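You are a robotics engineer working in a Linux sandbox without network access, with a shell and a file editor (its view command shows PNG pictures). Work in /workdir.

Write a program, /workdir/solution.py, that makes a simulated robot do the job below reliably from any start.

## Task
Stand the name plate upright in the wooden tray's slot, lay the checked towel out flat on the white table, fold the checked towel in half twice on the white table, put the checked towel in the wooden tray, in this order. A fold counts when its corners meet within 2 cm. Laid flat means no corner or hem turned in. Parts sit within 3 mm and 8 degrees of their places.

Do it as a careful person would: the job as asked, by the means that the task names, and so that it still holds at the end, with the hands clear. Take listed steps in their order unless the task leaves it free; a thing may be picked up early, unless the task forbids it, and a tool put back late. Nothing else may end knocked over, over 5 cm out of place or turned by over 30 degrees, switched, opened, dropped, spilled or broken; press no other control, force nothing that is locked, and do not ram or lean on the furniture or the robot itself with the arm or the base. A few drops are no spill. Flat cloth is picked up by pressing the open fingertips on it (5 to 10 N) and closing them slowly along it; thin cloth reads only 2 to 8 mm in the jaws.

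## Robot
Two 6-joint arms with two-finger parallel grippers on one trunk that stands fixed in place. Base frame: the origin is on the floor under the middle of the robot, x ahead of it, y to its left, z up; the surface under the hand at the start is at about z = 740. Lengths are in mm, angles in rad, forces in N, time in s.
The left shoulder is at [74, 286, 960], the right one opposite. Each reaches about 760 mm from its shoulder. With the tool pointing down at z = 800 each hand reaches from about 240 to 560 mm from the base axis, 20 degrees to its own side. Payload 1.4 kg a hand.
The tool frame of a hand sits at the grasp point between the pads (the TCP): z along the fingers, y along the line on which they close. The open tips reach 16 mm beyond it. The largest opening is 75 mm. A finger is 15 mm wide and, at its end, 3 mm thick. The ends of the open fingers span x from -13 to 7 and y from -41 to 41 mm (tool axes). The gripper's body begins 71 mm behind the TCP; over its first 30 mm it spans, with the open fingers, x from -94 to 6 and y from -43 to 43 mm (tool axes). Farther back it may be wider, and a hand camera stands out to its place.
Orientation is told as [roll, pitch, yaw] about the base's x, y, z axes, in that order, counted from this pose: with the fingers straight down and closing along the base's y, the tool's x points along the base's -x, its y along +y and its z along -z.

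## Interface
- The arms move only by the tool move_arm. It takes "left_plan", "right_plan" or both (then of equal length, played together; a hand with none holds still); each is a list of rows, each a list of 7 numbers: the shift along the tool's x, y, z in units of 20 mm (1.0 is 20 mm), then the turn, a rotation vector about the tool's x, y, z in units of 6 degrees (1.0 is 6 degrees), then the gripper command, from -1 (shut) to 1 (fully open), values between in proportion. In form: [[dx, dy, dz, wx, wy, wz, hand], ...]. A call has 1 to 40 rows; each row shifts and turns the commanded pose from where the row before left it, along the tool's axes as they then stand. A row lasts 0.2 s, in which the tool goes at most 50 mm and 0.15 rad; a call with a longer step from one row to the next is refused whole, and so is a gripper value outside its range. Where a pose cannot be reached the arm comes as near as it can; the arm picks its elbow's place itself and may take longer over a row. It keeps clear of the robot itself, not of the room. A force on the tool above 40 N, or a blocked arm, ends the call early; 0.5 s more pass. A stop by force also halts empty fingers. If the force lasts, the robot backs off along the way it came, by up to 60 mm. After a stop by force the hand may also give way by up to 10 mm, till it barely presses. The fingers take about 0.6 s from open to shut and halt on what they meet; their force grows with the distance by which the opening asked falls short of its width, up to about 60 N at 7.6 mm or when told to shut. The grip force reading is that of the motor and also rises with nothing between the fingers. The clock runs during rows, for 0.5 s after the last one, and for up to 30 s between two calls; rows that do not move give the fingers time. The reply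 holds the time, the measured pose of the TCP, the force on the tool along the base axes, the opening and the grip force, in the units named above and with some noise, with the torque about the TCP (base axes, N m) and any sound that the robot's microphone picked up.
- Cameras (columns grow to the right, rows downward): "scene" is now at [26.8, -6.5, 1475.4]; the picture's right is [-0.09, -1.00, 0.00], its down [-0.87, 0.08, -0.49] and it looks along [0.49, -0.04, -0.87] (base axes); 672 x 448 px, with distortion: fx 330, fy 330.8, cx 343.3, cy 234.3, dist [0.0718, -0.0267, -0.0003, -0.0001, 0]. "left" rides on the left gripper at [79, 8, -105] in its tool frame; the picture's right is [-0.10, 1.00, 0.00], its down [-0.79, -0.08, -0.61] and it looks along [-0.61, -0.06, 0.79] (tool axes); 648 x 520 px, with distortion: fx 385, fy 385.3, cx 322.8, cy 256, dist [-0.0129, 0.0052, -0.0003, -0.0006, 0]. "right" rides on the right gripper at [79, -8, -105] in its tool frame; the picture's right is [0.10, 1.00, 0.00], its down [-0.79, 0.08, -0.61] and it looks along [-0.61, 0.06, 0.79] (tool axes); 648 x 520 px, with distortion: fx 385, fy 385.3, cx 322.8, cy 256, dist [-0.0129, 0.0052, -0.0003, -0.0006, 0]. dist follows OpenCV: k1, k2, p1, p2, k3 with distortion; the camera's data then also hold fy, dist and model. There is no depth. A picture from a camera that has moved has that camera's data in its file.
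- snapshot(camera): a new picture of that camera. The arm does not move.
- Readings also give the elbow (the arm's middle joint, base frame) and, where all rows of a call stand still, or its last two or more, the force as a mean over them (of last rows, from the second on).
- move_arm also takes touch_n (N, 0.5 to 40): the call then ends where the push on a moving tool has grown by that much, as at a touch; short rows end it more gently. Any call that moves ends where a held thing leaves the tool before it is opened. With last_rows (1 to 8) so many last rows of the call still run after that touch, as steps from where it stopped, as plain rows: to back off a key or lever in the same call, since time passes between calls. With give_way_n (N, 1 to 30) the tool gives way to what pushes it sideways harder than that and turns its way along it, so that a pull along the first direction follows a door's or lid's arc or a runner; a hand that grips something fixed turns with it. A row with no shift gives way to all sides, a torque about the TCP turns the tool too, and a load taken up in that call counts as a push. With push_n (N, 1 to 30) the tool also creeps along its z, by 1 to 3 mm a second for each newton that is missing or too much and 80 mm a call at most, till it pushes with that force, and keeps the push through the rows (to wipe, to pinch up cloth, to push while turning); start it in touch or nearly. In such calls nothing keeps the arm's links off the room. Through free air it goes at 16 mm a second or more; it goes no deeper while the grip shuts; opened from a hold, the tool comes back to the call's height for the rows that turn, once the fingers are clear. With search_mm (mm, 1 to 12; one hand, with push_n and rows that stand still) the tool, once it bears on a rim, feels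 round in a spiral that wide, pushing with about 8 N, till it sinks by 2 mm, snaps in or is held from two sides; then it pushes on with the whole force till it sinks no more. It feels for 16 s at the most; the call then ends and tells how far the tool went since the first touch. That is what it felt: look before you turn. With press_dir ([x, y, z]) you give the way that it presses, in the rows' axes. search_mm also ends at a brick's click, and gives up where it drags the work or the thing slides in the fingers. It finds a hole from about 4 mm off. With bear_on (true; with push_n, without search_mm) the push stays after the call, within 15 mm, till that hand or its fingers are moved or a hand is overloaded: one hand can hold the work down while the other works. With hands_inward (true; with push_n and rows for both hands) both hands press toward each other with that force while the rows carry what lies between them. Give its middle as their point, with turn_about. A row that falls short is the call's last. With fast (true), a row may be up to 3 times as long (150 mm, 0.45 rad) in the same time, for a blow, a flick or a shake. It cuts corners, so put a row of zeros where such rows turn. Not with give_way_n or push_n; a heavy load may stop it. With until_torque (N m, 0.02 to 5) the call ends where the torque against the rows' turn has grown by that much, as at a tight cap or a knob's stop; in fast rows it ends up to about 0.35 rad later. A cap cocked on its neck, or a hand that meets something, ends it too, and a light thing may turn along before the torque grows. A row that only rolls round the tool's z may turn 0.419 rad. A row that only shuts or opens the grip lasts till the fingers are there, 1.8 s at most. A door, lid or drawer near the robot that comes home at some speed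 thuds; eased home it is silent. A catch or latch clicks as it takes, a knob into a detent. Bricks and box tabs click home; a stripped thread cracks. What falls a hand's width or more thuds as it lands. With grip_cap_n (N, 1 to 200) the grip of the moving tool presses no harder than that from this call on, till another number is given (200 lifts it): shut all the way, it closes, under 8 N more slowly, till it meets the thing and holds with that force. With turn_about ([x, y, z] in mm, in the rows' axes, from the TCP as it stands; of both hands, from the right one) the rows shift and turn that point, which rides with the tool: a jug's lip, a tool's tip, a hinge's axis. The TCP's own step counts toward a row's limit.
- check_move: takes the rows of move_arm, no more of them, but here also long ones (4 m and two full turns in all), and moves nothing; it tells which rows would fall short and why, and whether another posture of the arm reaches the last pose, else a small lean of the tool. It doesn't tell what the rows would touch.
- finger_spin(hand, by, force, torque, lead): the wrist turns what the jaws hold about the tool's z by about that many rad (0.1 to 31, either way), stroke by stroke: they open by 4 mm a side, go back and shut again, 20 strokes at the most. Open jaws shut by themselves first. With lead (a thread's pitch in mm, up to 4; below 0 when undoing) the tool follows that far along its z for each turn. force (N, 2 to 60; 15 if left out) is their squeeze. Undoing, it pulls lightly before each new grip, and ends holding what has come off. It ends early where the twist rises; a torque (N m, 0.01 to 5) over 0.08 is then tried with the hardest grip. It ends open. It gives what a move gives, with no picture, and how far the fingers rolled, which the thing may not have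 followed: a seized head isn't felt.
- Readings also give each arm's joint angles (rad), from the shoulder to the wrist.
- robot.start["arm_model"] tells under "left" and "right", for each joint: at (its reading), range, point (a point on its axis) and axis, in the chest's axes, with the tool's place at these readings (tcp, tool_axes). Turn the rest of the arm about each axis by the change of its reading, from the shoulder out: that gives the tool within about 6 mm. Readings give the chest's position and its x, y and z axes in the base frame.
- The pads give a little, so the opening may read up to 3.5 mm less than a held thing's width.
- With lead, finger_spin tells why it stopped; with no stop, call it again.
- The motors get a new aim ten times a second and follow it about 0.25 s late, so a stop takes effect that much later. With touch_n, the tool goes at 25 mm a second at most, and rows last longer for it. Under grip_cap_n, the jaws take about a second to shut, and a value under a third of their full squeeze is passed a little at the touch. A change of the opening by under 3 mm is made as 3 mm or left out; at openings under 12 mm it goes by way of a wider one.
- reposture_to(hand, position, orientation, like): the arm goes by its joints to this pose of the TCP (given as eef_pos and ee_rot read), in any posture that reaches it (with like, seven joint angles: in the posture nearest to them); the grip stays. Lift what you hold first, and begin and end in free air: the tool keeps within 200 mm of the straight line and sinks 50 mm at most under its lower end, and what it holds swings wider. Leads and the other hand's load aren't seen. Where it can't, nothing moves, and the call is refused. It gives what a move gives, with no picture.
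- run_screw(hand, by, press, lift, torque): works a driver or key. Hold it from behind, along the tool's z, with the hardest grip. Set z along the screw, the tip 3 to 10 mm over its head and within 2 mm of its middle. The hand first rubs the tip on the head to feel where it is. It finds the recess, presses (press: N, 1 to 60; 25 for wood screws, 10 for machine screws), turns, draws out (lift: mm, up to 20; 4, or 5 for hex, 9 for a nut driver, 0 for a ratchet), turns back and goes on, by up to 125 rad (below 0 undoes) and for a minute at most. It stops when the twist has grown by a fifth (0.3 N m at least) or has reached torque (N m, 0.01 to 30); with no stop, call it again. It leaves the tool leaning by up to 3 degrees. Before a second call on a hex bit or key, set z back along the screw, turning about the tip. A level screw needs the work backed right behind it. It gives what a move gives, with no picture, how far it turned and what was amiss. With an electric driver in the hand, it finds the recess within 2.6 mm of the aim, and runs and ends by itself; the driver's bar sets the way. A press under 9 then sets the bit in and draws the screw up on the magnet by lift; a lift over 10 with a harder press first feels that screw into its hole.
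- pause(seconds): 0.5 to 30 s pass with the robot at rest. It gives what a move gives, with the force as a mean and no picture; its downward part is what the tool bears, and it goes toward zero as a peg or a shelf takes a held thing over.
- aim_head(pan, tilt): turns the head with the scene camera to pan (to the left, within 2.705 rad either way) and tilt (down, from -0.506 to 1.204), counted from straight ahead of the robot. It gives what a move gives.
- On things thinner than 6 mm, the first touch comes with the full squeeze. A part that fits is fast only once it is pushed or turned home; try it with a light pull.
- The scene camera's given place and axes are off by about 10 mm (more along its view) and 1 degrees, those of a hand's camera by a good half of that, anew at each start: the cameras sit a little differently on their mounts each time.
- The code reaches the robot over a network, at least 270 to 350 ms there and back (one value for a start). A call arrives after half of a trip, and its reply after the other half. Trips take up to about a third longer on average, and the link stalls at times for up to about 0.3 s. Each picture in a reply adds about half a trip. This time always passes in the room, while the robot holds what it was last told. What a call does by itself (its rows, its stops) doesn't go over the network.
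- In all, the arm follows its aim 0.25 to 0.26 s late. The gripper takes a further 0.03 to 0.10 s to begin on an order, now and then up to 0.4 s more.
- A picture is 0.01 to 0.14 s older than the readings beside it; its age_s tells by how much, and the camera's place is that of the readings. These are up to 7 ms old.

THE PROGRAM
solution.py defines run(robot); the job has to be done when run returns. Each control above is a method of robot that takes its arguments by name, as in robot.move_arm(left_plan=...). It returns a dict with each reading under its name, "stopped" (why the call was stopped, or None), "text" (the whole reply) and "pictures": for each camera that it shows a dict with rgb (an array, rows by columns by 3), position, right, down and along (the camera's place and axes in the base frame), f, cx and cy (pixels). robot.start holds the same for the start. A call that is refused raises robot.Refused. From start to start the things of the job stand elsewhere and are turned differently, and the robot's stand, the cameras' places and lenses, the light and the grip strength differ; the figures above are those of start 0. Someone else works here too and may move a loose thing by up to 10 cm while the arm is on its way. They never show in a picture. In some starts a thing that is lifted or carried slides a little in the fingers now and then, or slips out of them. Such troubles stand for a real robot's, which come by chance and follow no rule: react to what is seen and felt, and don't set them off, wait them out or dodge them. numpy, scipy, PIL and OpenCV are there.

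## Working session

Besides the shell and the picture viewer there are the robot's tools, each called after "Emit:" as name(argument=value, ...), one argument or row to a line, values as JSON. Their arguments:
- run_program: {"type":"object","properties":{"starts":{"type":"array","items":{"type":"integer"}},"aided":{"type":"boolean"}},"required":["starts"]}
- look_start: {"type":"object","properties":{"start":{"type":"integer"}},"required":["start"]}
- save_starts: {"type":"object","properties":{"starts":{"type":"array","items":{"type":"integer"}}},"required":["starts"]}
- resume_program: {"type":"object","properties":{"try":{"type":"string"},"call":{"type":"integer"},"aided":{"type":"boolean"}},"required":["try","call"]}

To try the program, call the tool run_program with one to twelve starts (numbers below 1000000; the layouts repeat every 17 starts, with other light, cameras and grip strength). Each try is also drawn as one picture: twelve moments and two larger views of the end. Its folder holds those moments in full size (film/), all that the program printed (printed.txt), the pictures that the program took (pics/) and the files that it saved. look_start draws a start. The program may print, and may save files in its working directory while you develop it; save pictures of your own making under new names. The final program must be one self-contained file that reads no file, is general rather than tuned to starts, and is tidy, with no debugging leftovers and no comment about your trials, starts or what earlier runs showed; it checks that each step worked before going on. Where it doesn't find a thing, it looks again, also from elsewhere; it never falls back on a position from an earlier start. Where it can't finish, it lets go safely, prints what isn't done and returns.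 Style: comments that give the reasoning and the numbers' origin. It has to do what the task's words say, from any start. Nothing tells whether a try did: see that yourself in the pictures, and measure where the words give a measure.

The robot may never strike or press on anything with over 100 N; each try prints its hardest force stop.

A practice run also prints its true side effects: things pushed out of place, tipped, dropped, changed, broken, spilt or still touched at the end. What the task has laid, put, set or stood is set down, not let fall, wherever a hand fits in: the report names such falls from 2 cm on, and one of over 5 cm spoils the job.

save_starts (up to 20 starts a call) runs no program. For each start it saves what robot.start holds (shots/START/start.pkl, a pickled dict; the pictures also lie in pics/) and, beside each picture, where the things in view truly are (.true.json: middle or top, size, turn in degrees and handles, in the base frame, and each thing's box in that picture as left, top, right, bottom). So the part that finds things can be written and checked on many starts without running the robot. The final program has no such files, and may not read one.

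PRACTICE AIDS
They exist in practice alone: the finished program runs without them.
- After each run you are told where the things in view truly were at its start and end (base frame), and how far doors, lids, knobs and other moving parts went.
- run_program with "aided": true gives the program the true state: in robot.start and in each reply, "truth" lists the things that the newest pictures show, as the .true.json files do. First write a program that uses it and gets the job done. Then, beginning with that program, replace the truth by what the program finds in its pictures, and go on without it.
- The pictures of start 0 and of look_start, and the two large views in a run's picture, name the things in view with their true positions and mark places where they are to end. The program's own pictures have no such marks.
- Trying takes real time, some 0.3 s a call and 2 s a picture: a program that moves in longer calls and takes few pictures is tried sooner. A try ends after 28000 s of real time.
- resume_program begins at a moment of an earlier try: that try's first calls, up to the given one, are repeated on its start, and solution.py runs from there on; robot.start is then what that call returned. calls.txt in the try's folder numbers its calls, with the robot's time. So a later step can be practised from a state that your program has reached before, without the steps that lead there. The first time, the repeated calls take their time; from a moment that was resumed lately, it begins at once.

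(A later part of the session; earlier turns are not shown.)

```bash
cd /workdir; cat src/l_flat.py
```

```text
# ---------------------------------------------------------------- step 2: laying the towel flat

HEM_SPAN = WIDE_SPAN + 30        # with room to open the jaws


def corner_spot(frame, toward):
    """The grip at a corner, for the one of its two hems that runs more nearly toward that heading."""
    axis = int(np.sin(toward - frame[2] - np.pi / 4) > 0)
    return Spot(out_of(frame, np.roll(HEM_GRIP, axis)), frame[2] + np.pi / 2 * (1 - axis), frame[2] + np.pi / 4)


def clean_corners(sheets):
    return [corner.frame for sheet in sheets for corner in sheet.corners if corner.flaw < CLEAN]


def hem_spots(sheet, k, insets):
    """The two grips on the hem that starts at corner k, and how far apart they are on the cloth.
    A flap that is turned in may reach 30 mm farther than it shows."""
    first, last = HEM_GRIP[0] + insets + 30 * (insets > 0)
    span = TOWEL[k % 2] - first - last
    frames = sheet.frames(out_of(CORNERS[k], vec((first, HEM_GRIP[1]), (first + span, HEM_GRIP[1])))) + (0, 0, CORNERS[k][2])
    return [Spot(frame[:2], frame[2] + np.pi / 2, frame[2] + turn) for frame, turn in zip(frames, (np.pi / 4, 3 * np.pi / 4))], span


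class Flattening(ClothHands):
    """Looks, does what helps most, and looks again."""

    def run(self):
        self.before, self.stalls, fetched = np.inf, 0, False       # before: the faults before the last pass
        self.cornered = set()                                      # the hands whose last grip was on a true corner
        for _ in range(30):
            top = self.look()
            sheets = top.sheets()
            dev_state(self.body, sheets)
            try:
                if not top.cloth.any():
                    raise Lost
                if sheets and self.stalls < 2 and (result := self.improve(sheets, fetched)):
                    if result == "flat":
                        return sheets[0]
                else:
                    self.before, self.stalls = np.inf, 0
                    self.open_up(top, sheets, fetched)
                fetched = False
            except OutOfReach as lost:
                blame(lost)
                self.put_down()
                self.stalls += fetched
                fetched = True
                self.fetch(self.look())
            except Lost as lost:
                blame(lost)
                self.put_down()
                self.stalls += 1
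        raise Trouble("the towel does not lie flat")

    def improve(self, sheets, fetched):
        """One step with a towel that shows some of a hem: returns "flat", "tried", or None if there is too little."""
        sheet, near = sheets[0], self.room()[0]
        faults, before, self.before = sheet.faults().sum(), self.before, np.inf
        flawed = {k for k in range(4) if sheet.corners[k].flaw > CLEAN}
        if faults <= 6:
            for k in sorted(flawed | {sheet.white_corner(), (sheet.white_corner() + 2) % 4}):
                state = self.brush(sheet, k)
                if state != "open":
                    self.turn_over(sheet, k - k % 2) if state == "tucked" else self.hem_pass(sheet, k - k % 2, vec(0, 0))
                    return "tried"
            if faults <= 1 + len(flawed) and sheet.slack() < 12:
                if min(corner.frame[0] for corner in sheet.corners) < near:
                    raise OutOfReach
                return "flat"
        options = []
        for part in sheets[:2]:
            for k in (0, 2):
                insets = part.insets(k)
                spots, span = hem_spots(part, k, insets)
                run = spots[1].point - spots[0].point
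                if min(span, norm(run)) >= HEM_SPAN and abs(run[0]) < 1.4 * abs(run[1]):
                    reached = self.within_reach(by_hand(spots))
                    if reached or not fetched:
                        options.append((span + 50 * reached - 0.1 * spots[0].point[0], part, k, insets))
        if not options:
            return None
        _, part, k, insets = max(options, key=lambda option: option[0])
        print("  hem", k, insets)
        stalled = faults > 0.75 * before
        if stalled and part is sheet and not insets.any():
            self.turn_over(sheet, 2 - k)
        else:
            self.stalls = self.stalls + 1 if stalled else self.stalls * (before == np.inf)
            self.hem_pass(part, k, insets)
            self.before = faults
        return "tried"

    def fetch(self, top):
        """Drags the towel within better reach, or back from over the table's edge. Fingertips that only press leave no crease."""
        if not top.cloth.any():
            return
        points, (near, _, y) = top.inner(1), self.room()
        middle, front = points.mean(0), points[:, 0].min()
        shift = vec(near + 35 - front if front < near + 8 else max(415 - middle[0], max(near - 30, 245) - front), y - middle[1])
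        shift[1] *= min(1, 40 / abs(shift[1] + 1e-9)) if top.share() < 0.45 and abs(shift[1]) < 330 else 1
        print("  fetch", shift)
        point = points[np.linalg.norm(points - middle - 50 * unit(shift), axis=1).argmin()]
        hand = self.nearer_hand(point + shift / 2)
        try:
            poses = [self.pinch_pose(hand, Spot(place, self.azimuth(hand, point) + np.pi / 2, self.azimuth(hand, point)), 60)
                     for place in (point, point + shift)]
        except OutOfReach:
            return
        self.hover({hand: poses[0]}, 60, opening(60))
        self.body.move({hand: [self.pressed(hand, *pose, 6) for pose in poses] + [(poses[1][0] + 60 * UP, poses[1][1])]}, step=12)

    def inspect(self, hand, top, point, inward):
        """Looks closely at an end of the towel. Returns the frame of an open corner there, the close view, and the
        shift from the scene view to it; frame and shift are None where they don't show."""
        close = self.peer({hand: Spot(point, self.azimuth(hand, point) + np.pi / 2, inward)}, 70)[hand]
        frames = [frame for frame in clean_corners(close.sheets()) if norm(out_of(frame, (28, 28)) - point) < 60]
        shift, likeness = top.offset(close, point, vec(0, 0), 70, 18)
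        return min(frames, key=lambda frame: norm(frame[:2] - point), default=None), close, shift if likeness > 0.6 else None

    def take_end(self, hand, top, ends):
        """Pinches the first of these ends that proves to be an open corner, or else the first within reach."""
        plain = None
        for end in ends:
            point = top.within(end, 40)
            inward = heading(point - end)
            try:
                frame, close, shift = self.inspect(hand, top, point, inward)
            except OutOfReach:
                continue
            if frame is not None:       # the hem whose grip turns the wrist least
                ahead = self.azimuth(hand, point) - SIDE[hand] * 0.3
                print("  corner")
                self.cornered.add(hand)
                return self.pinch({hand: corner_spot(frame, ahead if np.cos(ahead - frame[2] - np.pi / 4) > 0 else ahead + np.pi)})
            if plain is None and shift is not None:
                plain = Spot(point + shift, inward + wrap(close.grain(point + shift) - inward, np.pi / 2), inward)
        if plain is None:
            raise OutOfReach
        if not self.within_reach({hand: plain}):
            plain = plain._replace(closing=plain.closing + np.pi / 2)
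        self.cornered.discard(hand)
        self.pinch({hand: plain})

    def open_up(self, top, sheets, fetched):
        """From a heap to a roughly spread towel. It hangs from one corner and is laid down toward that
        hand's side; the other hand takes the end that trails, which is a corner or near one."""
        hand, other = OTHER[self.station.near], self.station.near
        middle, side = top.inner(1).mean(0), SIDE[hand]
        if middle[0] > 475 and not fetched:
            raise OutOfReach
        corners = sorted((frame[:2] for frame in clean_corners(sheets)), key=lambda tip: -side * tip[1])
        self.take_end(hand, top, (corners + top.ends(lambda points: np.linalg.norm(points - middle, axis=1), 3))[:4])
        x = max(self.room()[0] + 130, 400)
        way = glide(vec(x, -side * 40), vec(x, side * 460), TABLE_Z + 515, LOW_Z)[:5]
        self.carry({hand: [(at_height(self.body.tip(hand), 900), self.inward(hand))] +
                    [(tip, -side * np.pi / 2) for tip in [way[0] + 15 * UP] + way[1:]]})
        for last in (False, True):
            top = self.look()
            dev_state(self.body, top.sheets())
            try:
                if not top.cloth.any():
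                    raise Lost
                self.take_end(other, top, top.ends(lambda points: -side * points[:, 1], 1))
                break
            except Lost:
                if last:
                    raise
                self.hover({other: self.body.pose(other)}, 50, 1.0)
        self.spread()
        for _ in range(3):
            if not self.swap():
                break
            self.spread()
        self.let_go(list(self.holds))

    def spread(self):
        """Stretches what the two hands hold and lays it down so that the free side, which comes out best, is the near one."""
        near, _, y = self.room(norm(TOWEL) / 2 + 15)
        span, end = self.stretch(vec(430, y, 1060), 500, both(-90)), max(near + 330, 565)
        self.carry_pair(glide(vec(end - 335, y), vec(end, y), 1050, TABLE_Z + 35), span, both(-90))

    def swap(self):
        """The spread towel shows further corners. One hand takes such a corner instead of what it holds, if that
        brings the two nearer to holding the ends of a long hem. Returns whether one did."""
        top, options = self.look(), []
        sheets = top.sheets()
        dev_state(self.body, sheets)
        for frame in clean_corners(sheets):
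            for hand in HANDS:
                kept = self.body.tip(OTHER[hand])
                off, run = sorted(into(frame, kept))
                on_hem = -70 < off < 110
                # Seen from a corner, the next one is 290 mm off along a short hem and 400 along a long one.
                long = run > (340 if OTHER[hand] in self.cornered else 260)
                spot = corner_spot(frame, heading(kept[:2] - frame[:2]))
                if ((long if on_hem else hand not in self.cornered and run > 220) and SIDE[hand] * (frame[1] - kept[1]) > 60
                        and self.within_reach({hand: spot})):
                    options.append(((hand not in self.cornered, on_hem * run), hand, frame))
        if not options:
            return False
        _, hand, seen = max(options, key=lambda option: option[0])
        print("  swap", hand, _, self.cornered)
        self.let_go([hand])
        frame, _, shift = self.inspect(hand, top, out_of(seen, (28, 28)), seen[2] + np.pi / 4)
        if frame is None and shift is None:
            return False
        frame = seen + np.r_[shift, 0] if frame is None else frame
        self.pinch({hand: corner_spot(frame, heading(self.body.tip(OTHER[hand])[:2] - frame[:2]))})
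        self.cornered.add(hand)
        return True

    def hem_pass(self, sheet, k, insets):
        """Lifts the towel by a long hem, so that whatever is turned in can fall open, and lays it down with the
        same face up: going away from the robot (way = 1) if that is the far hem."""
        spots, span = hem_spots(sheet, k, insets)
        hands = by_hand(spots)
        self.take(hands, sheet.top)
        near, far, y = self.room()
        way = 1 if hands["left"] is spots[1] else -1
        inward, y = both(-90 - 45 * way), y + way * (insets[0] - insets[1]) / 2
        high = TABLE_Z + 17 + min(np.hypot(TOWEL[1] - HEM_GRIP[1], insets.max()), 380)
        span = self.stretch(vec(450, y, high + 15), span + 12, inward)
        end = max(near + 275, 525) if way > 0 else max(near + 80, 325)
        start = end - 330 if way > 0 else min(far - 60, 700)
        self.carry_pair(glide(vec(start, y), vec(end, y), high, STRIP_Z), span, inward)
        self.set_down(vec(way, 0, 0))

    def set_down(self, out):
        """Lets go of a hem. The strip beyond the fingers hangs along them, so they swing
        outward first: it then lands pointing outward instead of being tucked under."""
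        body, goals = self.body, {}
        for hand in self.holds:
            p, R = body.aim(hand)
            tips = p + TIP * R[:, 2], at_height(p + TIP * R[:, 2] + 13 * out, LOW_Z)
            for tilt in np.radians((35, 25, 15)):
                axes = rot(tilt * np.cross(out, UP)) @ tool_down(yaw_of(R))
                poses = [(tip - TIP * axes[:, 2], axes) for tip in tips]
                if hand not in goals and all(body.arm[hand].fits(*pose) for pose in poses):
                    goals[hand] = poses
        if goals:
            body.move(goals, step=20, by_joints=True)
        self.release(dict.fromkeys(HANDS, 32 * out))

    def brush(self, sheet, k):
        """Looks closely at corner k. A small flap is too light to fall open, so the shut fingers stroke it
        outward and press it down. Returns "open", "brushed" or, if that didn't help, "tucked" (under)."""
        frame, body = sheet.corners[k].frame, self.body
        inward = frame[2] + np.pi / 4
        spot = Spot(out_of(frame, (16, 16)), inward, inward)
        hand = self.nearer_hand(spot.point - sheet.place(TOWEL / 2))
        shifts, views = self.match({hand: spot}, sheet.top)
        before = sheet.tip_ink(k, views[hand], shifts[hand])
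        if before > 0.45:
            return "open"
        p, R = self.pinch_pose(hand, shifted(spot, shifts[hand] - 10 * along(inward)[:2]), 60)
        inside = p + 65 * along(inward)
        body.move({hand: (inside + 45 * UP, R)}, grip=-1.0, rest=1)
        body.move({hand: [(inside + 5 * UP, R), (p + 5 * UP, R), (p - 10 * UP, R), (p + 30 * UP, R)]}, step=9)
        close = self.peer({hand: shifted(spot, shifts[hand])}, 30)[hand]
        after = sheet.tip_ink(k, close, sheet.top.offset(close, spot.point, shifts[hand], 70, 14)[0])
        return "tucked" if after < min(before + 0.15, 0.35) else "brushed"

    def turn_over(self, sheet, hem):
        """What is tucked under stays so however the towel is laid down. A fold off the middle brings the
        underside of that hem into the open, 100 mm wide; a pass from there leaves the towel turned over."""
        near = self.room()[0]
        way = 1 if sheet.place(vec(TOWEL[0] / 2, hem * TOWEL[1] / 2))[0] > sheet.place(TOWEL / 2)[0] else -1
        print("  turn over", hem, way)
        self.take(line_spots(sheet, TOWEL[1] / 2 + 50 * (1 - hem), HEM_GRIP[0]), sheet.top)
        self.lay_doubled(TOWEL[1] / 2 + 50, TOWEL[0] - 16, way, max(near + 225, 510) if way > 0 else max(near + 50, 310))
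        top = self.look()
        reds = top.reds()
        sheets = top.sheets(reds[way * reds[:, 0] < (way * reds[:, 0]).min() + 70]) if len(reds) else []
        dev_state(self.body, sheets)
        if not sheets:
            raise Lost
        sheet = sheets[0]
        hem = min((0, 2), key=lambda k: np.abs(sheet.on_cloth[:, 1] - k * TOWEL[1] / 2).mean())
        insets = sheet.insets(hem)
        for k in range(2):
            if insets[k] <= 3 * CHECK and (sheet.corners[hem + k].flaw > CLEAN or hem + k == sheet.white_corner()):
                self.brush(sheet, hem + k)
                insets[k] = 0
        if hem_spots(sheet, hem, insets)[1] >= HEM_SPAN:
            self.hem_pass(sheet, hem, insets)
```

```bash
cd /workdir; ls runs | tail -n 12; cat runs/131_start5/log.txt | grep -v -e level -e offset | cut -c1-220; tail -n 45 runs/131_start5/calls.txt | cut -c1-120; ls tmp/cal*.py
```

```text
124_start5
125_start5
126_start5
127_start5
128_start5
129_start5
130_start5
131_start5
132_start5
133_start5
134_start5
135_start5
#2 t282 open 1.0(0,0,2,2) [88] 0.07 0.07 0.20 0.20 faults 0 slack 3
   nick 1 0.75 0.85
   nick 3 0.71 1.03
   flanks [-2.   3.3]
   flanks [-3.8  2.2]
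   miss [ 2.  -2.2  0. ] [ 6.  -0.7  0. ]
   miss [ 1.1 -0.5  0. ] [ 0.8 -0.2  0. ]
#23 l 418,153 y-90 w2.0 c3 d153 r-0.2 M0.05 z1 F6
#23 r 419,-151 y90 w2.0 c0 d149 r0.8 M-0.04 z2 F5
   flanks [0.9 2.6]
   flanks [-2.2 -0.3]
   errors {'left': np.float64(1.7794512001078926), 'right': np.float64(-1.2811078419918622)}
   way -1
  span 320 lag 6
   slip [(array([361.7, 212.2, 749.6]), np.float64(50.0)), (array([366.9, -94. , 749.4]), np.float64(50.0))]
#34 t340 FOLD [0. 0.] 0.0 [ 364.  219.  366. -102.] None true 502,-154,2 501,-155,1 499,283,0 502,277,4 z [0, 8, 13, 2] 15 gaps [1, 7, 431, 438, 437, 432]
#41 t374 FOLD [430.  66.] -90.0 [435. 158.] 44 true 219,72,2 220,71,1 -217,68,0 -211,70,4 z [0, 6, 7, 2] 9 gaps [1, 7, 431, 438, 437, 432]
#47 t393 FOLD [519. 155.] -142.0 [437. 157.] 44 true 222,72,2 223,71,1 -215,67,0 -209,68,3 z [6, 6, 2, 0] 9 gaps [1, 7, 431, 438, 437, 432]
   end [ 2.6 -2.5] [ -1.5 158.5] [ 3.1 -2.4] [293.2  82.4] [392.6 -41.1]
   end [0.2 0.1] [ -1.2 158.5] [ 2.7 -2.4] [293.   82.1] [392.6 -41.2]
#50 t399 FOLD [343.  20.] -142.0 [ -1. 159.] None true 1,74,2 2,74,1 -435,73,0 -429,75,3 z [6, 6, 2, 0] 9 gaps [1, 7, 431, 438, 437, 432]
   miss [-8.1  5.2 -0. ] [ 6.2 -1.8  0. ]
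   miss [ 1.  -1.3 -0. ] [0.4 1.  0. ]
#56 edge [('l', 3.5, array([ 0.6, -3.3, -0.8])), ('r', 4.3, array([-1.2,  5.2,  1.4]))]
   w [3.5, 3.9]
   w [3.5, 3.9]
   w [3.5, 3.9]
#62 t424 FOLD [0. 0.] 0.0 [0. 0.] None true 228,-61,432 235,-64,419 210,-30,3 252,-53,17 z [17, 16, 422, 376] 447 gaps [15, 49, 415, 418, 430, 402]
   w [3.5, 3.5]
#64 t433 FOLD [0. 0.] 0.0 [0. 0.] None true 639,-66,179 646,-69,167 323,-49,3 347,-76,0 z [154, 14, 0, 155] 193 gaps [14, 36, 342, 362, 362, 342]
   w [3.5, 3.5]
   end [22.6 -2.8] [  3.  151.2] [-4.9 -1.4] [333.3  79.4] [321.9 -71.4]
   end [-3.  -1.2] [  2.  150.1] [-6.5  0.7] [339.6  79.5] [321.8 -69.6]
#67 t437 FOLD [331.   5.] -186.0 [  2. 150.] None true -127,58,112 -127,61,98 1,54,3 -24,78,0 z [14, 0, 15, 12] 128 gaps [14, 36, 153, 160, 169, 143]
   w [3.5, 3.5]
   laid [array([ 0.5, -2.5,  7.3]), array([6.3, 0.9, 4.4])]
#73 t448 FOLD [331.   5.] -186.0 [0. 0.] None true -3,71,22 -4,68,1 10,50,0 -14,76,0 z [12, 22, 0, 19] 24 gaps [21, 36, 24, 23, 34, 12]
#77 t463 FOLD [331.   5.] -186.0 [0. 0.] None true 0,74,16 0,72,0 11,49,0 -14,76,0 z [12, 16, 0, 18] 21 gaps [16, 37, 21, 26, 31, 14]
#79 t468 FOLD [438.   1.] 176.0 [224. 170.] 20 true 109,78,16 108,76,0 120,53,0 94,81,0 z [12, 16, 0, 18] 21 gaps [16, 37, 21, 26, 31, 14]
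#88 t491 FOLD [ 461. -143.] 55.0 [217. 175.] 20 true 103,84,16 103,80,0 115,58,0 91,86,0 z [16, 0, 18, 12] 22 gaps [16, 37, 20, 25, 32, 13]
#95 t508 FOLD [ 471. -160.] 16.0 [220. 171.] 21 true 101,82,17 101,79,0 113,57,0 89,84,0 z [17, 0, 18, 12] 21 gaps [17, 36, 20, 25, 33, 13]
#101 t523 FOLD [ 476. -162.] 2.0 [223. 169.] 21 true 100,80,17 100,77,0 112,55,0 88,83,0 z [17, 0, 18, 12] 21 gaps [17, 36, 20, 25, 32, 13]
#105 t529 FOLD [ 481. -242.] -88.0 [ 1. 36.] None true -160,98,17 -157,97,0 -134,110,0 -162,86,0 z [17, 0, 18, 12] 21 gaps [17, 36, 20, 25, 32, 13]
   miss [ 6.1 -3.9 -0. ]
   miss [ 0.6 -0.2 -0. ]
#111 edge [('r', 7.4, array([ 5.5, -5.7, -1.9]))]
   left 0.08 w 3.5
#113 t546 FOLD [ 481. -242.] -88.0 [0. 0.] None true -142,109,11 -146,106,0 -122,117,0 -155,96,0 z [0, 0, 60, 41] 79 gaps [12, 38, 20, 26, 24, 12]
#116 t550 FOLD [ 470. -422.] -0.0 [0. 0.] None true 102,152,15 97,165,1 110,147,4 96,170,0 z [0, 14, 73, 47] 98 gaps [19, 28, 24, 23, 14, 5]
#118 t553 FOLD [ 470. -422.] -0.0 [0. 0.] None true 110,132,31 104,142,16 118,128,25 94,148,0 z [16, 22, 65, 41] 91 gaps [19, 40, 38, 21, 10, 20]
   laid [array([-0.4,  5.6,  6.5])]
#122 t561 FOLD [ 470. -422.] -0.0 [0. 0.] None true 110,58,13 95,75,6 107,61,6 57,94,12 z [6, 13, 18, 10] 36 gaps [24, 60, 64, 19, 8, 42]
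#128 t578 FOLD [ 470. -422.] -0.0 [0. 0.] None true 111,58,13 95,75,6 107,61,6 57,94,12 z [6, 10, 17, 11] 34 gaps [25, 60, 65, 19, 8, 42]
207 480.0 s move_arm
208 485.9 s move_arm
209 487.9 s move_arm
210 491.2 s move_arm
211 491.5 s snapshot
212 495.8 s move_arm
213 498.3 s move_arm
214 499.5 s move_arm
215 503.0 s move_arm
216 505.1 s move_arm
217 508.5 s move_arm
218 508.9 s snapshot
219 513.2 s move_arm
220 515.6 s move_arm
221 517.9 s move_arm
222 519.9 s move_arm
223 523.4 s move_arm
224 523.8 s snapshot
225 527.1 s move_arm
226 527.4 s snapshot
227 529.3 s move_arm
228 529.6 s snapshot
229 531.3 s move_arm
230 533.7 s move_arm
231 536.7 s move_arm
232 538.0 s move_arm
233 539.2 s move_arm
234 543.2 s move_arm
235 545.5 s move_arm
236 545.8 s snapshot
237 550.1 s move_arm
238 550.5 s snapshot
239 551.0 s snapshot
240 552.8 s move_arm
241 553.1 s snapshot
242 556.1 s move_arm
243 559.1 s move_arm
244 561.0 s move_arm
245 561.3 s snapshot
246 564.7 s move_arm
247 573.6 s move_arm
248 574.9 s move_arm
249 575.1 s snapshot
250 577.8 s move_arm
251 578.1 s snapshot
tmp/cal.py
tmp/cal0.py
tmp/cal11.py
tmp/cal16.py
tmp/cal2.py
tmp/cal3.py
tmp/cal4.py
tmp/cal52_4.py
tmp/cal57_5.py
tmp/cal6.py
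```

```bash
cd /workdir; cat src/d_towel.py
```

```text
# ---------------------------------------------------------------- seeing the table and the towel

TABLE_SIZE = vec(590, 1070)       # as measured, like the towel's size
CHECK = 20.0                      # the towel is 22 by 16 checks
TOWEL = vec(440, 320)
CLOTH_Z = TABLE_Z + 1.5
RES = 2.0                         # mm a pixel in top views, about the scene camera's resolution


def level_grid(low, high):
    x, y = np.meshgrid(np.arange(low[0], high[0], RES), np.arange(low[1], high[1], RES), indexing="ij")
    return np.stack([x, y, np.full_like(x, CLOTH_Z)], -1)


def find_table(view, tray):
    """The table top's (low, high) corners. It stands square to the robot, so each edge is a line with a
    gradient nearly all along it. The stand hides the near edge, which follows from the depth."""
    grid = level_grid((200, -1100), (1100, 1100))
    x, y = grid[:, 0, 0], grid[0, :, 1]
    red, yellow = view.hues(0.5)
    layers = [sample(image, view.project(grid)) for image in (np.log(view.rgb[..., 1] + np.float32(10)), 3 * red, 3 * yellow)]

    def edges(axis, part):
        slopes = [ndimage.gaussian_filter(layer, np.roll((2, 6), axis), order=np.roll((1, 0), axis)) for layer in layers]
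        return np.percentile(np.linalg.norm(slopes, axis=0)[part], 20, axis=1 - axis)

    back = edges(0, np.s_[:, np.abs(y - tray[1] + np.sign(tray[1]) * 250) < 300]) * (np.abs(x - tray[0] - 300) < 180)
    far = x[np.argmax(back > 0.7 * back.max())]
    sides = edges(1, (x > far - 400) & (x < far - 15))
    pairs = sides * np.interp(y + TABLE_SIZE[1], y, ndimage.maximum_filter1d(sides, 21), right=0)
    right = y[np.argmax(pairs * (np.abs(y + TABLE_SIZE[1] / 2 - tray[1]) < TABLE_SIZE[1] / 2 - 70))]
    return vec(far - TABLE_SIZE[0], right), vec(far, right + TABLE_SIZE[1])


class Top:
    """The table from above, in units of the towel's red ink; the white checks look like the table."""

    def __init__(self, view, table, tray):
        self.low = table[0] - 30
        grid = level_grid(self.low, table[1] + 30)
        self.points, pixels = grid[..., :2], view.project(grid)
        behind = view.on_level(pixels, RIM_Z + 30)
        on_tray = [(np.abs(into(tray, p)) < TRAY_HALF + (25, 8)).all(-1) for p in (grid, behind)]
        self.seen = (view.inside(pixels, 2) & (sample(view.hidden().astype(np.float32), pixels) < 0.5) &
                     (sample(view.rgb[..., 0], pixels) > 28) & ~on_tray[0] & ~on_tray[1] &
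                     ((self.points > table[0] - 5) & (self.points < table[1] + 5)).all(-1))
        red = sample(view.hues(0.5)[0], pixels)
        # Against the table, log(R/G) measures 0.27 more on pink checks and 0.93 more on red ones.
        ink = np.interp(red - np.percentile(red[self.seen], 20), (0.03, 0.27, 0.5, 0.93), (0, 1, 1.5, 2))
        self.ink = (ink * self.seen).astype(np.float32)
        self.cloth = self.outline()

    def outline(self):
        """The patch that holds the most red checks, with the white ones filled in."""
        inked = cv2.morphologyEx((self.ink > 0.7).astype(np.uint8), cv2.MORPH_OPEN, np.ones((3, 3), np.uint8))
        closed = cv2.morphologyEx(inked, cv2.MORPH_CLOSE, cv2.getStructuringElement(cv2.MORPH_ELLIPSE, (21, 21)))
        labels, _ = ndimage.label(ndimage.binary_fill_holes(closed))
        reds = np.bincount(labels.ravel(), ((self.ink > 1.6) & (labels > 0)).ravel())
        return (labels == reds.argmax()) & (reds.max() > 100)

    def share(self):
        return self.cloth.sum() * RES ** 2 / TOWEL.prod()

    def at(self, points, image=None):
        image = self.ink if image is None else image.astype(np.float32)
        return sample(image, ((points - self.low) / RES)[..., ::-1])

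    def inner(self, depth):
        """The points that lie at least that deep inside the outline."""
        return self.points[cv2.distanceTransform(self.cloth.astype(np.uint8), cv2.DIST_L2, 5) * RES >= depth]

    def bare(self, clearance):
        """The points with nothing but table that far round them."""
        free = (self.seen & ~self.cloth).astype(np.uint8)
        return self.points[cv2.distanceTransform(free, cv2.DIST_L2, 5) * RES >= clearance]

    def offset(self, other, point, guess, radius, reach):
        """Where the cloth that lies round point here lies in the other view: the shift, within reach of
        guess, and how alike the two then look (0 to 1)."""
        half, more = int(radius / RES), int(reach / RES)
        patch, window = (point + cells((-n, -n), (n + 1, n + 1)) * RES for n in (half, half + more))
        ours, weight = self.at(patch), self.at(patch, self.seen) * (np.linalg.norm(patch - point, axis=-1) < radius)
        theirs, seen = other.at(window + guess), other.at(window + guess, other.seen)
        sums = [cv2.matchTemplate(np.float32(a * seen), np.float32(b * weight), cv2.TM_CCORR)
                for a, b in ((theirs, ours), (theirs ** 2, 1), (1, ours ** 2))]
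        likeness = sums[0] / np.sqrt(np.maximum(sums[1] * sums[2], 1.0))
        best = np.array(np.unravel_index(likeness.argmax(), likeness.shape))
        print("   offset", guess + (best - more) * RES, "%.2f" % likeness.max(), radius)
        return guess + (best - more) * RES, likeness.max()

    def within(self, tip, reach):
        """The point that lies deepest in the outline within reach of tip: at a corner, on its bisector."""
        depth = cv2.distanceTransform(self.cloth.astype(np.uint8), cv2.DIST_L2, 5)
        depth[np.linalg.norm(self.points - tip, axis=-1) > reach] = 0
        return self.points.reshape(-1, 2)[depth.argmax()] if depth.max() > 0 else tip

    def ends(self, worth, count):
        """The points of the towel, 90 mm or more apart, for which worth, a function of points, is highest."""
        points, found = self.inner(1), []
        while len(points) and len(found) < count:
            found.append(points[np.argmax(worth(points))])
            points = points[np.linalg.norm(points - found[-1], axis=1) > 90]
        return found

    def extent(self, frame, low, high):
        """The box, in that frame, round all ink between low and high; None if there is next to none."""
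        points = into(frame, self.points[self.cloth & (self.ink > 0.6)])
        points = points[((points > low) & (points < high)).all(1)]
        return np.percentile(points, (0.5, 99.5), axis=0) + [[-RES / 2], [RES / 2]] if len(points) > 100 else None

    def grain(self, point):
        """The heading of the threads round point, to a quarter turn: the checks' edges run along them."""
        slopes = as_complex(np.stack(np.gradient(ndimage.gaussian_filter(self.ink, 1)), -1))
        slopes = slopes[self.seen & (np.linalg.norm(self.points - point, axis=-1) < 35)]
        return float(np.angle((np.abs(slopes) * np.exp(4j * np.angle(slopes))).sum()) / 4)

    def stripe(self, frame, low, high):
        """Where along that frame's x, to a period, the middle of an inked stripe lies between low and high."""
        points = out_of(frame, np.mgrid[low[0]:high[0]:RES, low[1]:high[1]:RES].transpose(1, 2, 0))
        seen = self.at(points, self.seen) > 0.9
        ink = (self.at(points) - (self.at(points) * seen).sum(0) / np.maximum(seen.sum(0), 1)) * seen
        return np.angle((ink * np.exp(1j * np.pi * into(frame, points)[..., 0] / CHECK)).sum()) * CHECK / np.pi

    def reds(self):
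        """The middles of the red checks."""
        smooth = ndimage.gaussian_filter(self.ink, 4 / RES)
        peaks = self.points[(smooth == ndimage.maximum_filter(smooth, 9)) & (smooth > 1.35) & self.cloth]
        if not len(peaks):
            return peaks
        around = np.mgrid[-14:15:2, -14:15:2].reshape(2, -1).T
        around = around[np.linalg.norm(around, axis=1) < 15]
        for _ in range(3):
            weights = np.clip(self.at(peaks[:, None] + around) - 1.2, 1e-3, 0.5)
            peaks = peaks + weights @ around / weights.sum(1, keepdims=True)
        return peaks

    def sheets(self, reds=None):
        """The open parts of the towel, the largest first. Each starts from two red checks, if possible with a third at a right angle."""
        reds = self.reds() if reds is None else reds
        z = as_complex(reds)
        seeds, found, used = [], [], set()
        for i, j in zip(*np.nonzero(np.abs(np.abs(z - z[:, None]) - 2 * CHECK) < 5)):
            step = z[j] - z[i]
            seeds.append((abs(abs(step) - 2 * CHECK) + min(np.abs(z - z[i] - 1j * step).min(), 8), i, np.angle(step)))
        for _, i, angle in sorted(seeds):
            if i not in used:
                found.append(Sheet(self, reds, i, angle))
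                used.update(found[-1].members)
        found.sort(key=lambda sheet: -len(sheet.members))
        return [sheet for k, sheet in enumerate(found)
                if all(np.isin(sheet.members, larger.members).mean() < 0.5 for larger in found[:k])]


def as_complex(points):
    return np.asarray(points, float) @ (1, 1j)


def cells(low, high):
    return np.mgrid[low[0]:high[0], low[1]:high[1]].transpose(1, 2, 0)


def on_towel(points):
    return ((points > 0) & (points < TOWEL)).all(-1)


Corner = namedtuple("Corner", "flaw frame")       # frame: (x, y, yaw), with the cloth in its first quadrant
CORNERS = [vec(x * TOWEL[0], y * TOWEL[1], k * np.pi / 2) for k, (x, y) in enumerate(((0, 0), (1, 0), (1, 1), (0, 1)))]
ROUND_CORNER = (cells((-1, -1), (3, 3)).reshape(-1, 2) + 0.5) * CHECK      # 3 by 3 checks and the table next to them
CLEAN = 0.36        # a corner that lies flat has a flaw of 0.05 to 0.3, one with a check missing over 0.55


class Sheet:
    """An open part of the towel, followed from red check to red check. Places on the cloth are
    counted in mm from corner 0, with x along a long hem."""

    def __init__(self, top, reds, seed, angle):
        self.top, self.turn = top, np.exp(1j * angle)
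        self.members, self.on_cloth, self.on_table = [seed], np.zeros((1, 2)), reds[[seed]]
        steps = 2 * CHECK * np.array([(1, 0), (0, 1), (-1, 0), (0, -1)])
        while True:
            nexts, joined = np.unique((self.on_cloth[:, None] + steps).reshape(-1, 2), axis=0, return_counts=True)
            misses = as_complex(reds) - as_complex(self.place(nexts))[:, None]
            back = as_complex(self.on_table)[np.linalg.norm(nexts[:, None] - self.on_cloth, axis=-1).argmin(1)]
            misses /= np.exp(1j * np.angle(back - as_complex(self.place(nexts)) + 1e-9))[:, None]
            # A ridge brings the next check nearer, but hardly takes it aside.
            gaps = np.hypot(misses.real / np.where(misses.real > 0, 2.5, 1), misses.imag) / np.minimum(joined, 1.5)[:, None]
            gaps[:, self.members] = gaps[np.isin(as_complex(nexts), as_complex(self.on_cloth))] = np.inf
            fits = gaps.min(1) < min(gaps.min() + 1.5, 5.5)       # the surest ones first
            if not fits.any():
                break
            self.members += list(gaps.argmin(1)[fits])
            self.on_cloth, self.on_table = np.vstack([self.on_cloth, nexts[fits]]), reds[self.members]
        self.find_hems()
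        self.corners = [Corner(self.flaws(out_of(corner, ROUND_CORNER)), self.frames(corner[:2]) + (0, 0, corner[2]))
                        for corner in CORNERS]

    def frames(self, points):
        """Where these places of the cloth lie and how it is turned there: a rigid fit to the checks near each."""
        m, z, q = as_complex(self.on_cloth), as_complex(self.on_table), as_complex(points)[..., None]
        squares = np.abs(q - m) ** 2
        wide, close = (np.exp((squares.min(-1, keepdims=True) - squares) / (2 * s * s)) for s in (70, 25))
        wide, close = wide / wide.sum(-1, keepdims=True), close / close.sum(-1, keepdims=True)
        turn = (wide * (z - (wide @ z)[..., None]) * np.conj(m - (wide @ m)[..., None])).sum(-1) + 20 * self.turn
        place = close @ z + turn / np.abs(turn) * (q[..., 0] - close @ m)
        return np.stack([place.real, place.imag, np.angle(turn)], -1)

    def place(self, points):
        return self.frames(points)[..., :2]

    def pattern(self, points):
        """Two sets of stripes add up to 0 (white), 1 (pink) or 2 (red)."""
        return (np.abs(wrap(points - self.on_cloth[0], 2 * CHECK)) < CHECK / 2).sum(-1)

    def find_hems(self):
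        """Lays the towel's rectangle at the place that looks most like a corner and takes in most checks."""
        options = []
        for turn in np.arange(4) * np.pi / 2:
            tips = (self.on_cloth[:, None] - out_of(vec(0, 0, turn), (cells((0, 0), (2, 2)) + 0.5) * CHECK).reshape(-1, 2))
            tips = tips.reshape(-1, 2)
            flaws = self.flaws(tips[:, None] + out_of(vec(0, 0, turn), ROUND_CORNER))
            for k in np.argsort(flaws)[:4]:
                for frame in (np.r_[tips[k], turn], np.r_[out_of(np.r_[tips[k], turn], (TOWEL[1], 0)), turn + np.pi / 2]):
                    checks = into(frame, self.on_cloth)       # in doubt, the hem that shows more is the long one
                    options.append((on_towel(checks).sum() - 30 * min(flaws[k], 0.5) - flaws[k] + np.ptp(checks[:, 0]) / 1e4, frame))
        frame = max(options, key=lambda option: option[0])[1]
        self.on_cloth, self.turn = into(frame, self.on_cloth).round(), self.turn * np.exp(1j * frame[2])

    def errors(self, points, inside, unseen=0.6):
        """How far the ink at these places is from the expected one; a check that is missing is off by 1 or 2."""
        places = self.place(points)
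        return np.where(self.top.at(places, self.top.seen) > 0.5,
                        np.abs(self.top.at(places) - self.pattern(points) * inside), unseen)

    def flaws(self, points):
        """The three worst errors round a corner. The fingers often hide the outer checks, which is no flaw by itself."""
        errors = self.errors(points, ROUND_CORNER.min(1) > 0, np.where(ROUND_CORNER.max(1) < 2 * CHECK, 0.47, 0.3))
        return np.sqrt(np.mean(np.sort(errors)[..., -3:] ** 2, -1))

    def faults(self):
        """For each of the towel's checks, whether it is not where it belongs."""
        checks = (cells((0, 0), np.int32(TOWEL / CHECK)) + 0.5) * CHECK
        return self.errors(checks, 1) > 0.6

    def insets(self, k):
        """How far from its two ends the hem that starts at corner k first lies open for three checks, on bare table."""
        count = int(TOWEL[k % 2] / CHECK)
        checks = (cells((0, -1), (count, 3)) + 0.5) * CHECK
        good = (self.errors(out_of(CORNERS[k], checks), checks[..., 1] > 0) < 0.6).all(1)
        starts = np.flatnonzero(np.convolve(good, np.ones(3), "valid") == 3)
        return CHECK * (vec(starts[0], count - 3 - starts[-1]) if len(starts) else vec(count, count))

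    def scale(self):
        """How large a mm of flat cloth shows, along and across: the camera's calibration leaves about 2 percent."""
        steps, runs = self.on_cloth[:, None] - self.on_cloth, np.linalg.norm(self.on_table[:, None] - self.on_table, axis=-1)
        return vec(*(np.median(np.r_[runs[(steps == step).all(-1)] / (2 * CHECK), 1.0]) for step in 2 * CHECK * np.eye(2)))

    def slack(self):
        """By how much the shortest of the four hems is too short: ridges take that up."""
        tips = np.array([corner.frame[:2] for corner in self.corners])
        return float(np.max(np.tile(TOWEL * self.scale(), 2) - np.linalg.norm(np.roll(tips, -1, 0) - tips, axis=1)))

    def white_corner(self):
        return int(np.argmin([self.pattern(out_of(corner, (CHECK / 2, CHECK / 2))) for corner in CORNERS]))

    def tip_ink(self, k, close, shift):
        """How much ink a close view shows at the tip of corner k, against the same piece of each hem two checks on."""
        tip, shares = cells((2, -4), (16, 5)).reshape(-1, 2) * 2 + 1.0, []
        for order in (1, -1):
            pieces = (out_of(CORNERS[k], (tip + (on, 0))[:, ::order]) for on in (0, 2 * CHECK))
            ours, usual = (close.at(self.place(piece) + shift).sum() for piece in pieces)
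            shares.append(ours / max(usual, 10))
        print("   nick", k, "%.2f %.2f" % tuple(shares))
        return np.mean(shares)

    def outline(self):
        """The frame (x, y, yaw) in the middle of all that shows ink, and its size along and across the checks."""
        frame = self.frames(self.on_cloth.mean(0))
        points = into(frame, self.top.points[self.top.cloth & (self.top.ink > 0.6)])
        low, high = np.percentile(points, (0.2, 99.8), axis=0)
        return np.r_[out_of(frame, (low + high) / 2), frame[2]], (high - low + RES) / self.scale()
```

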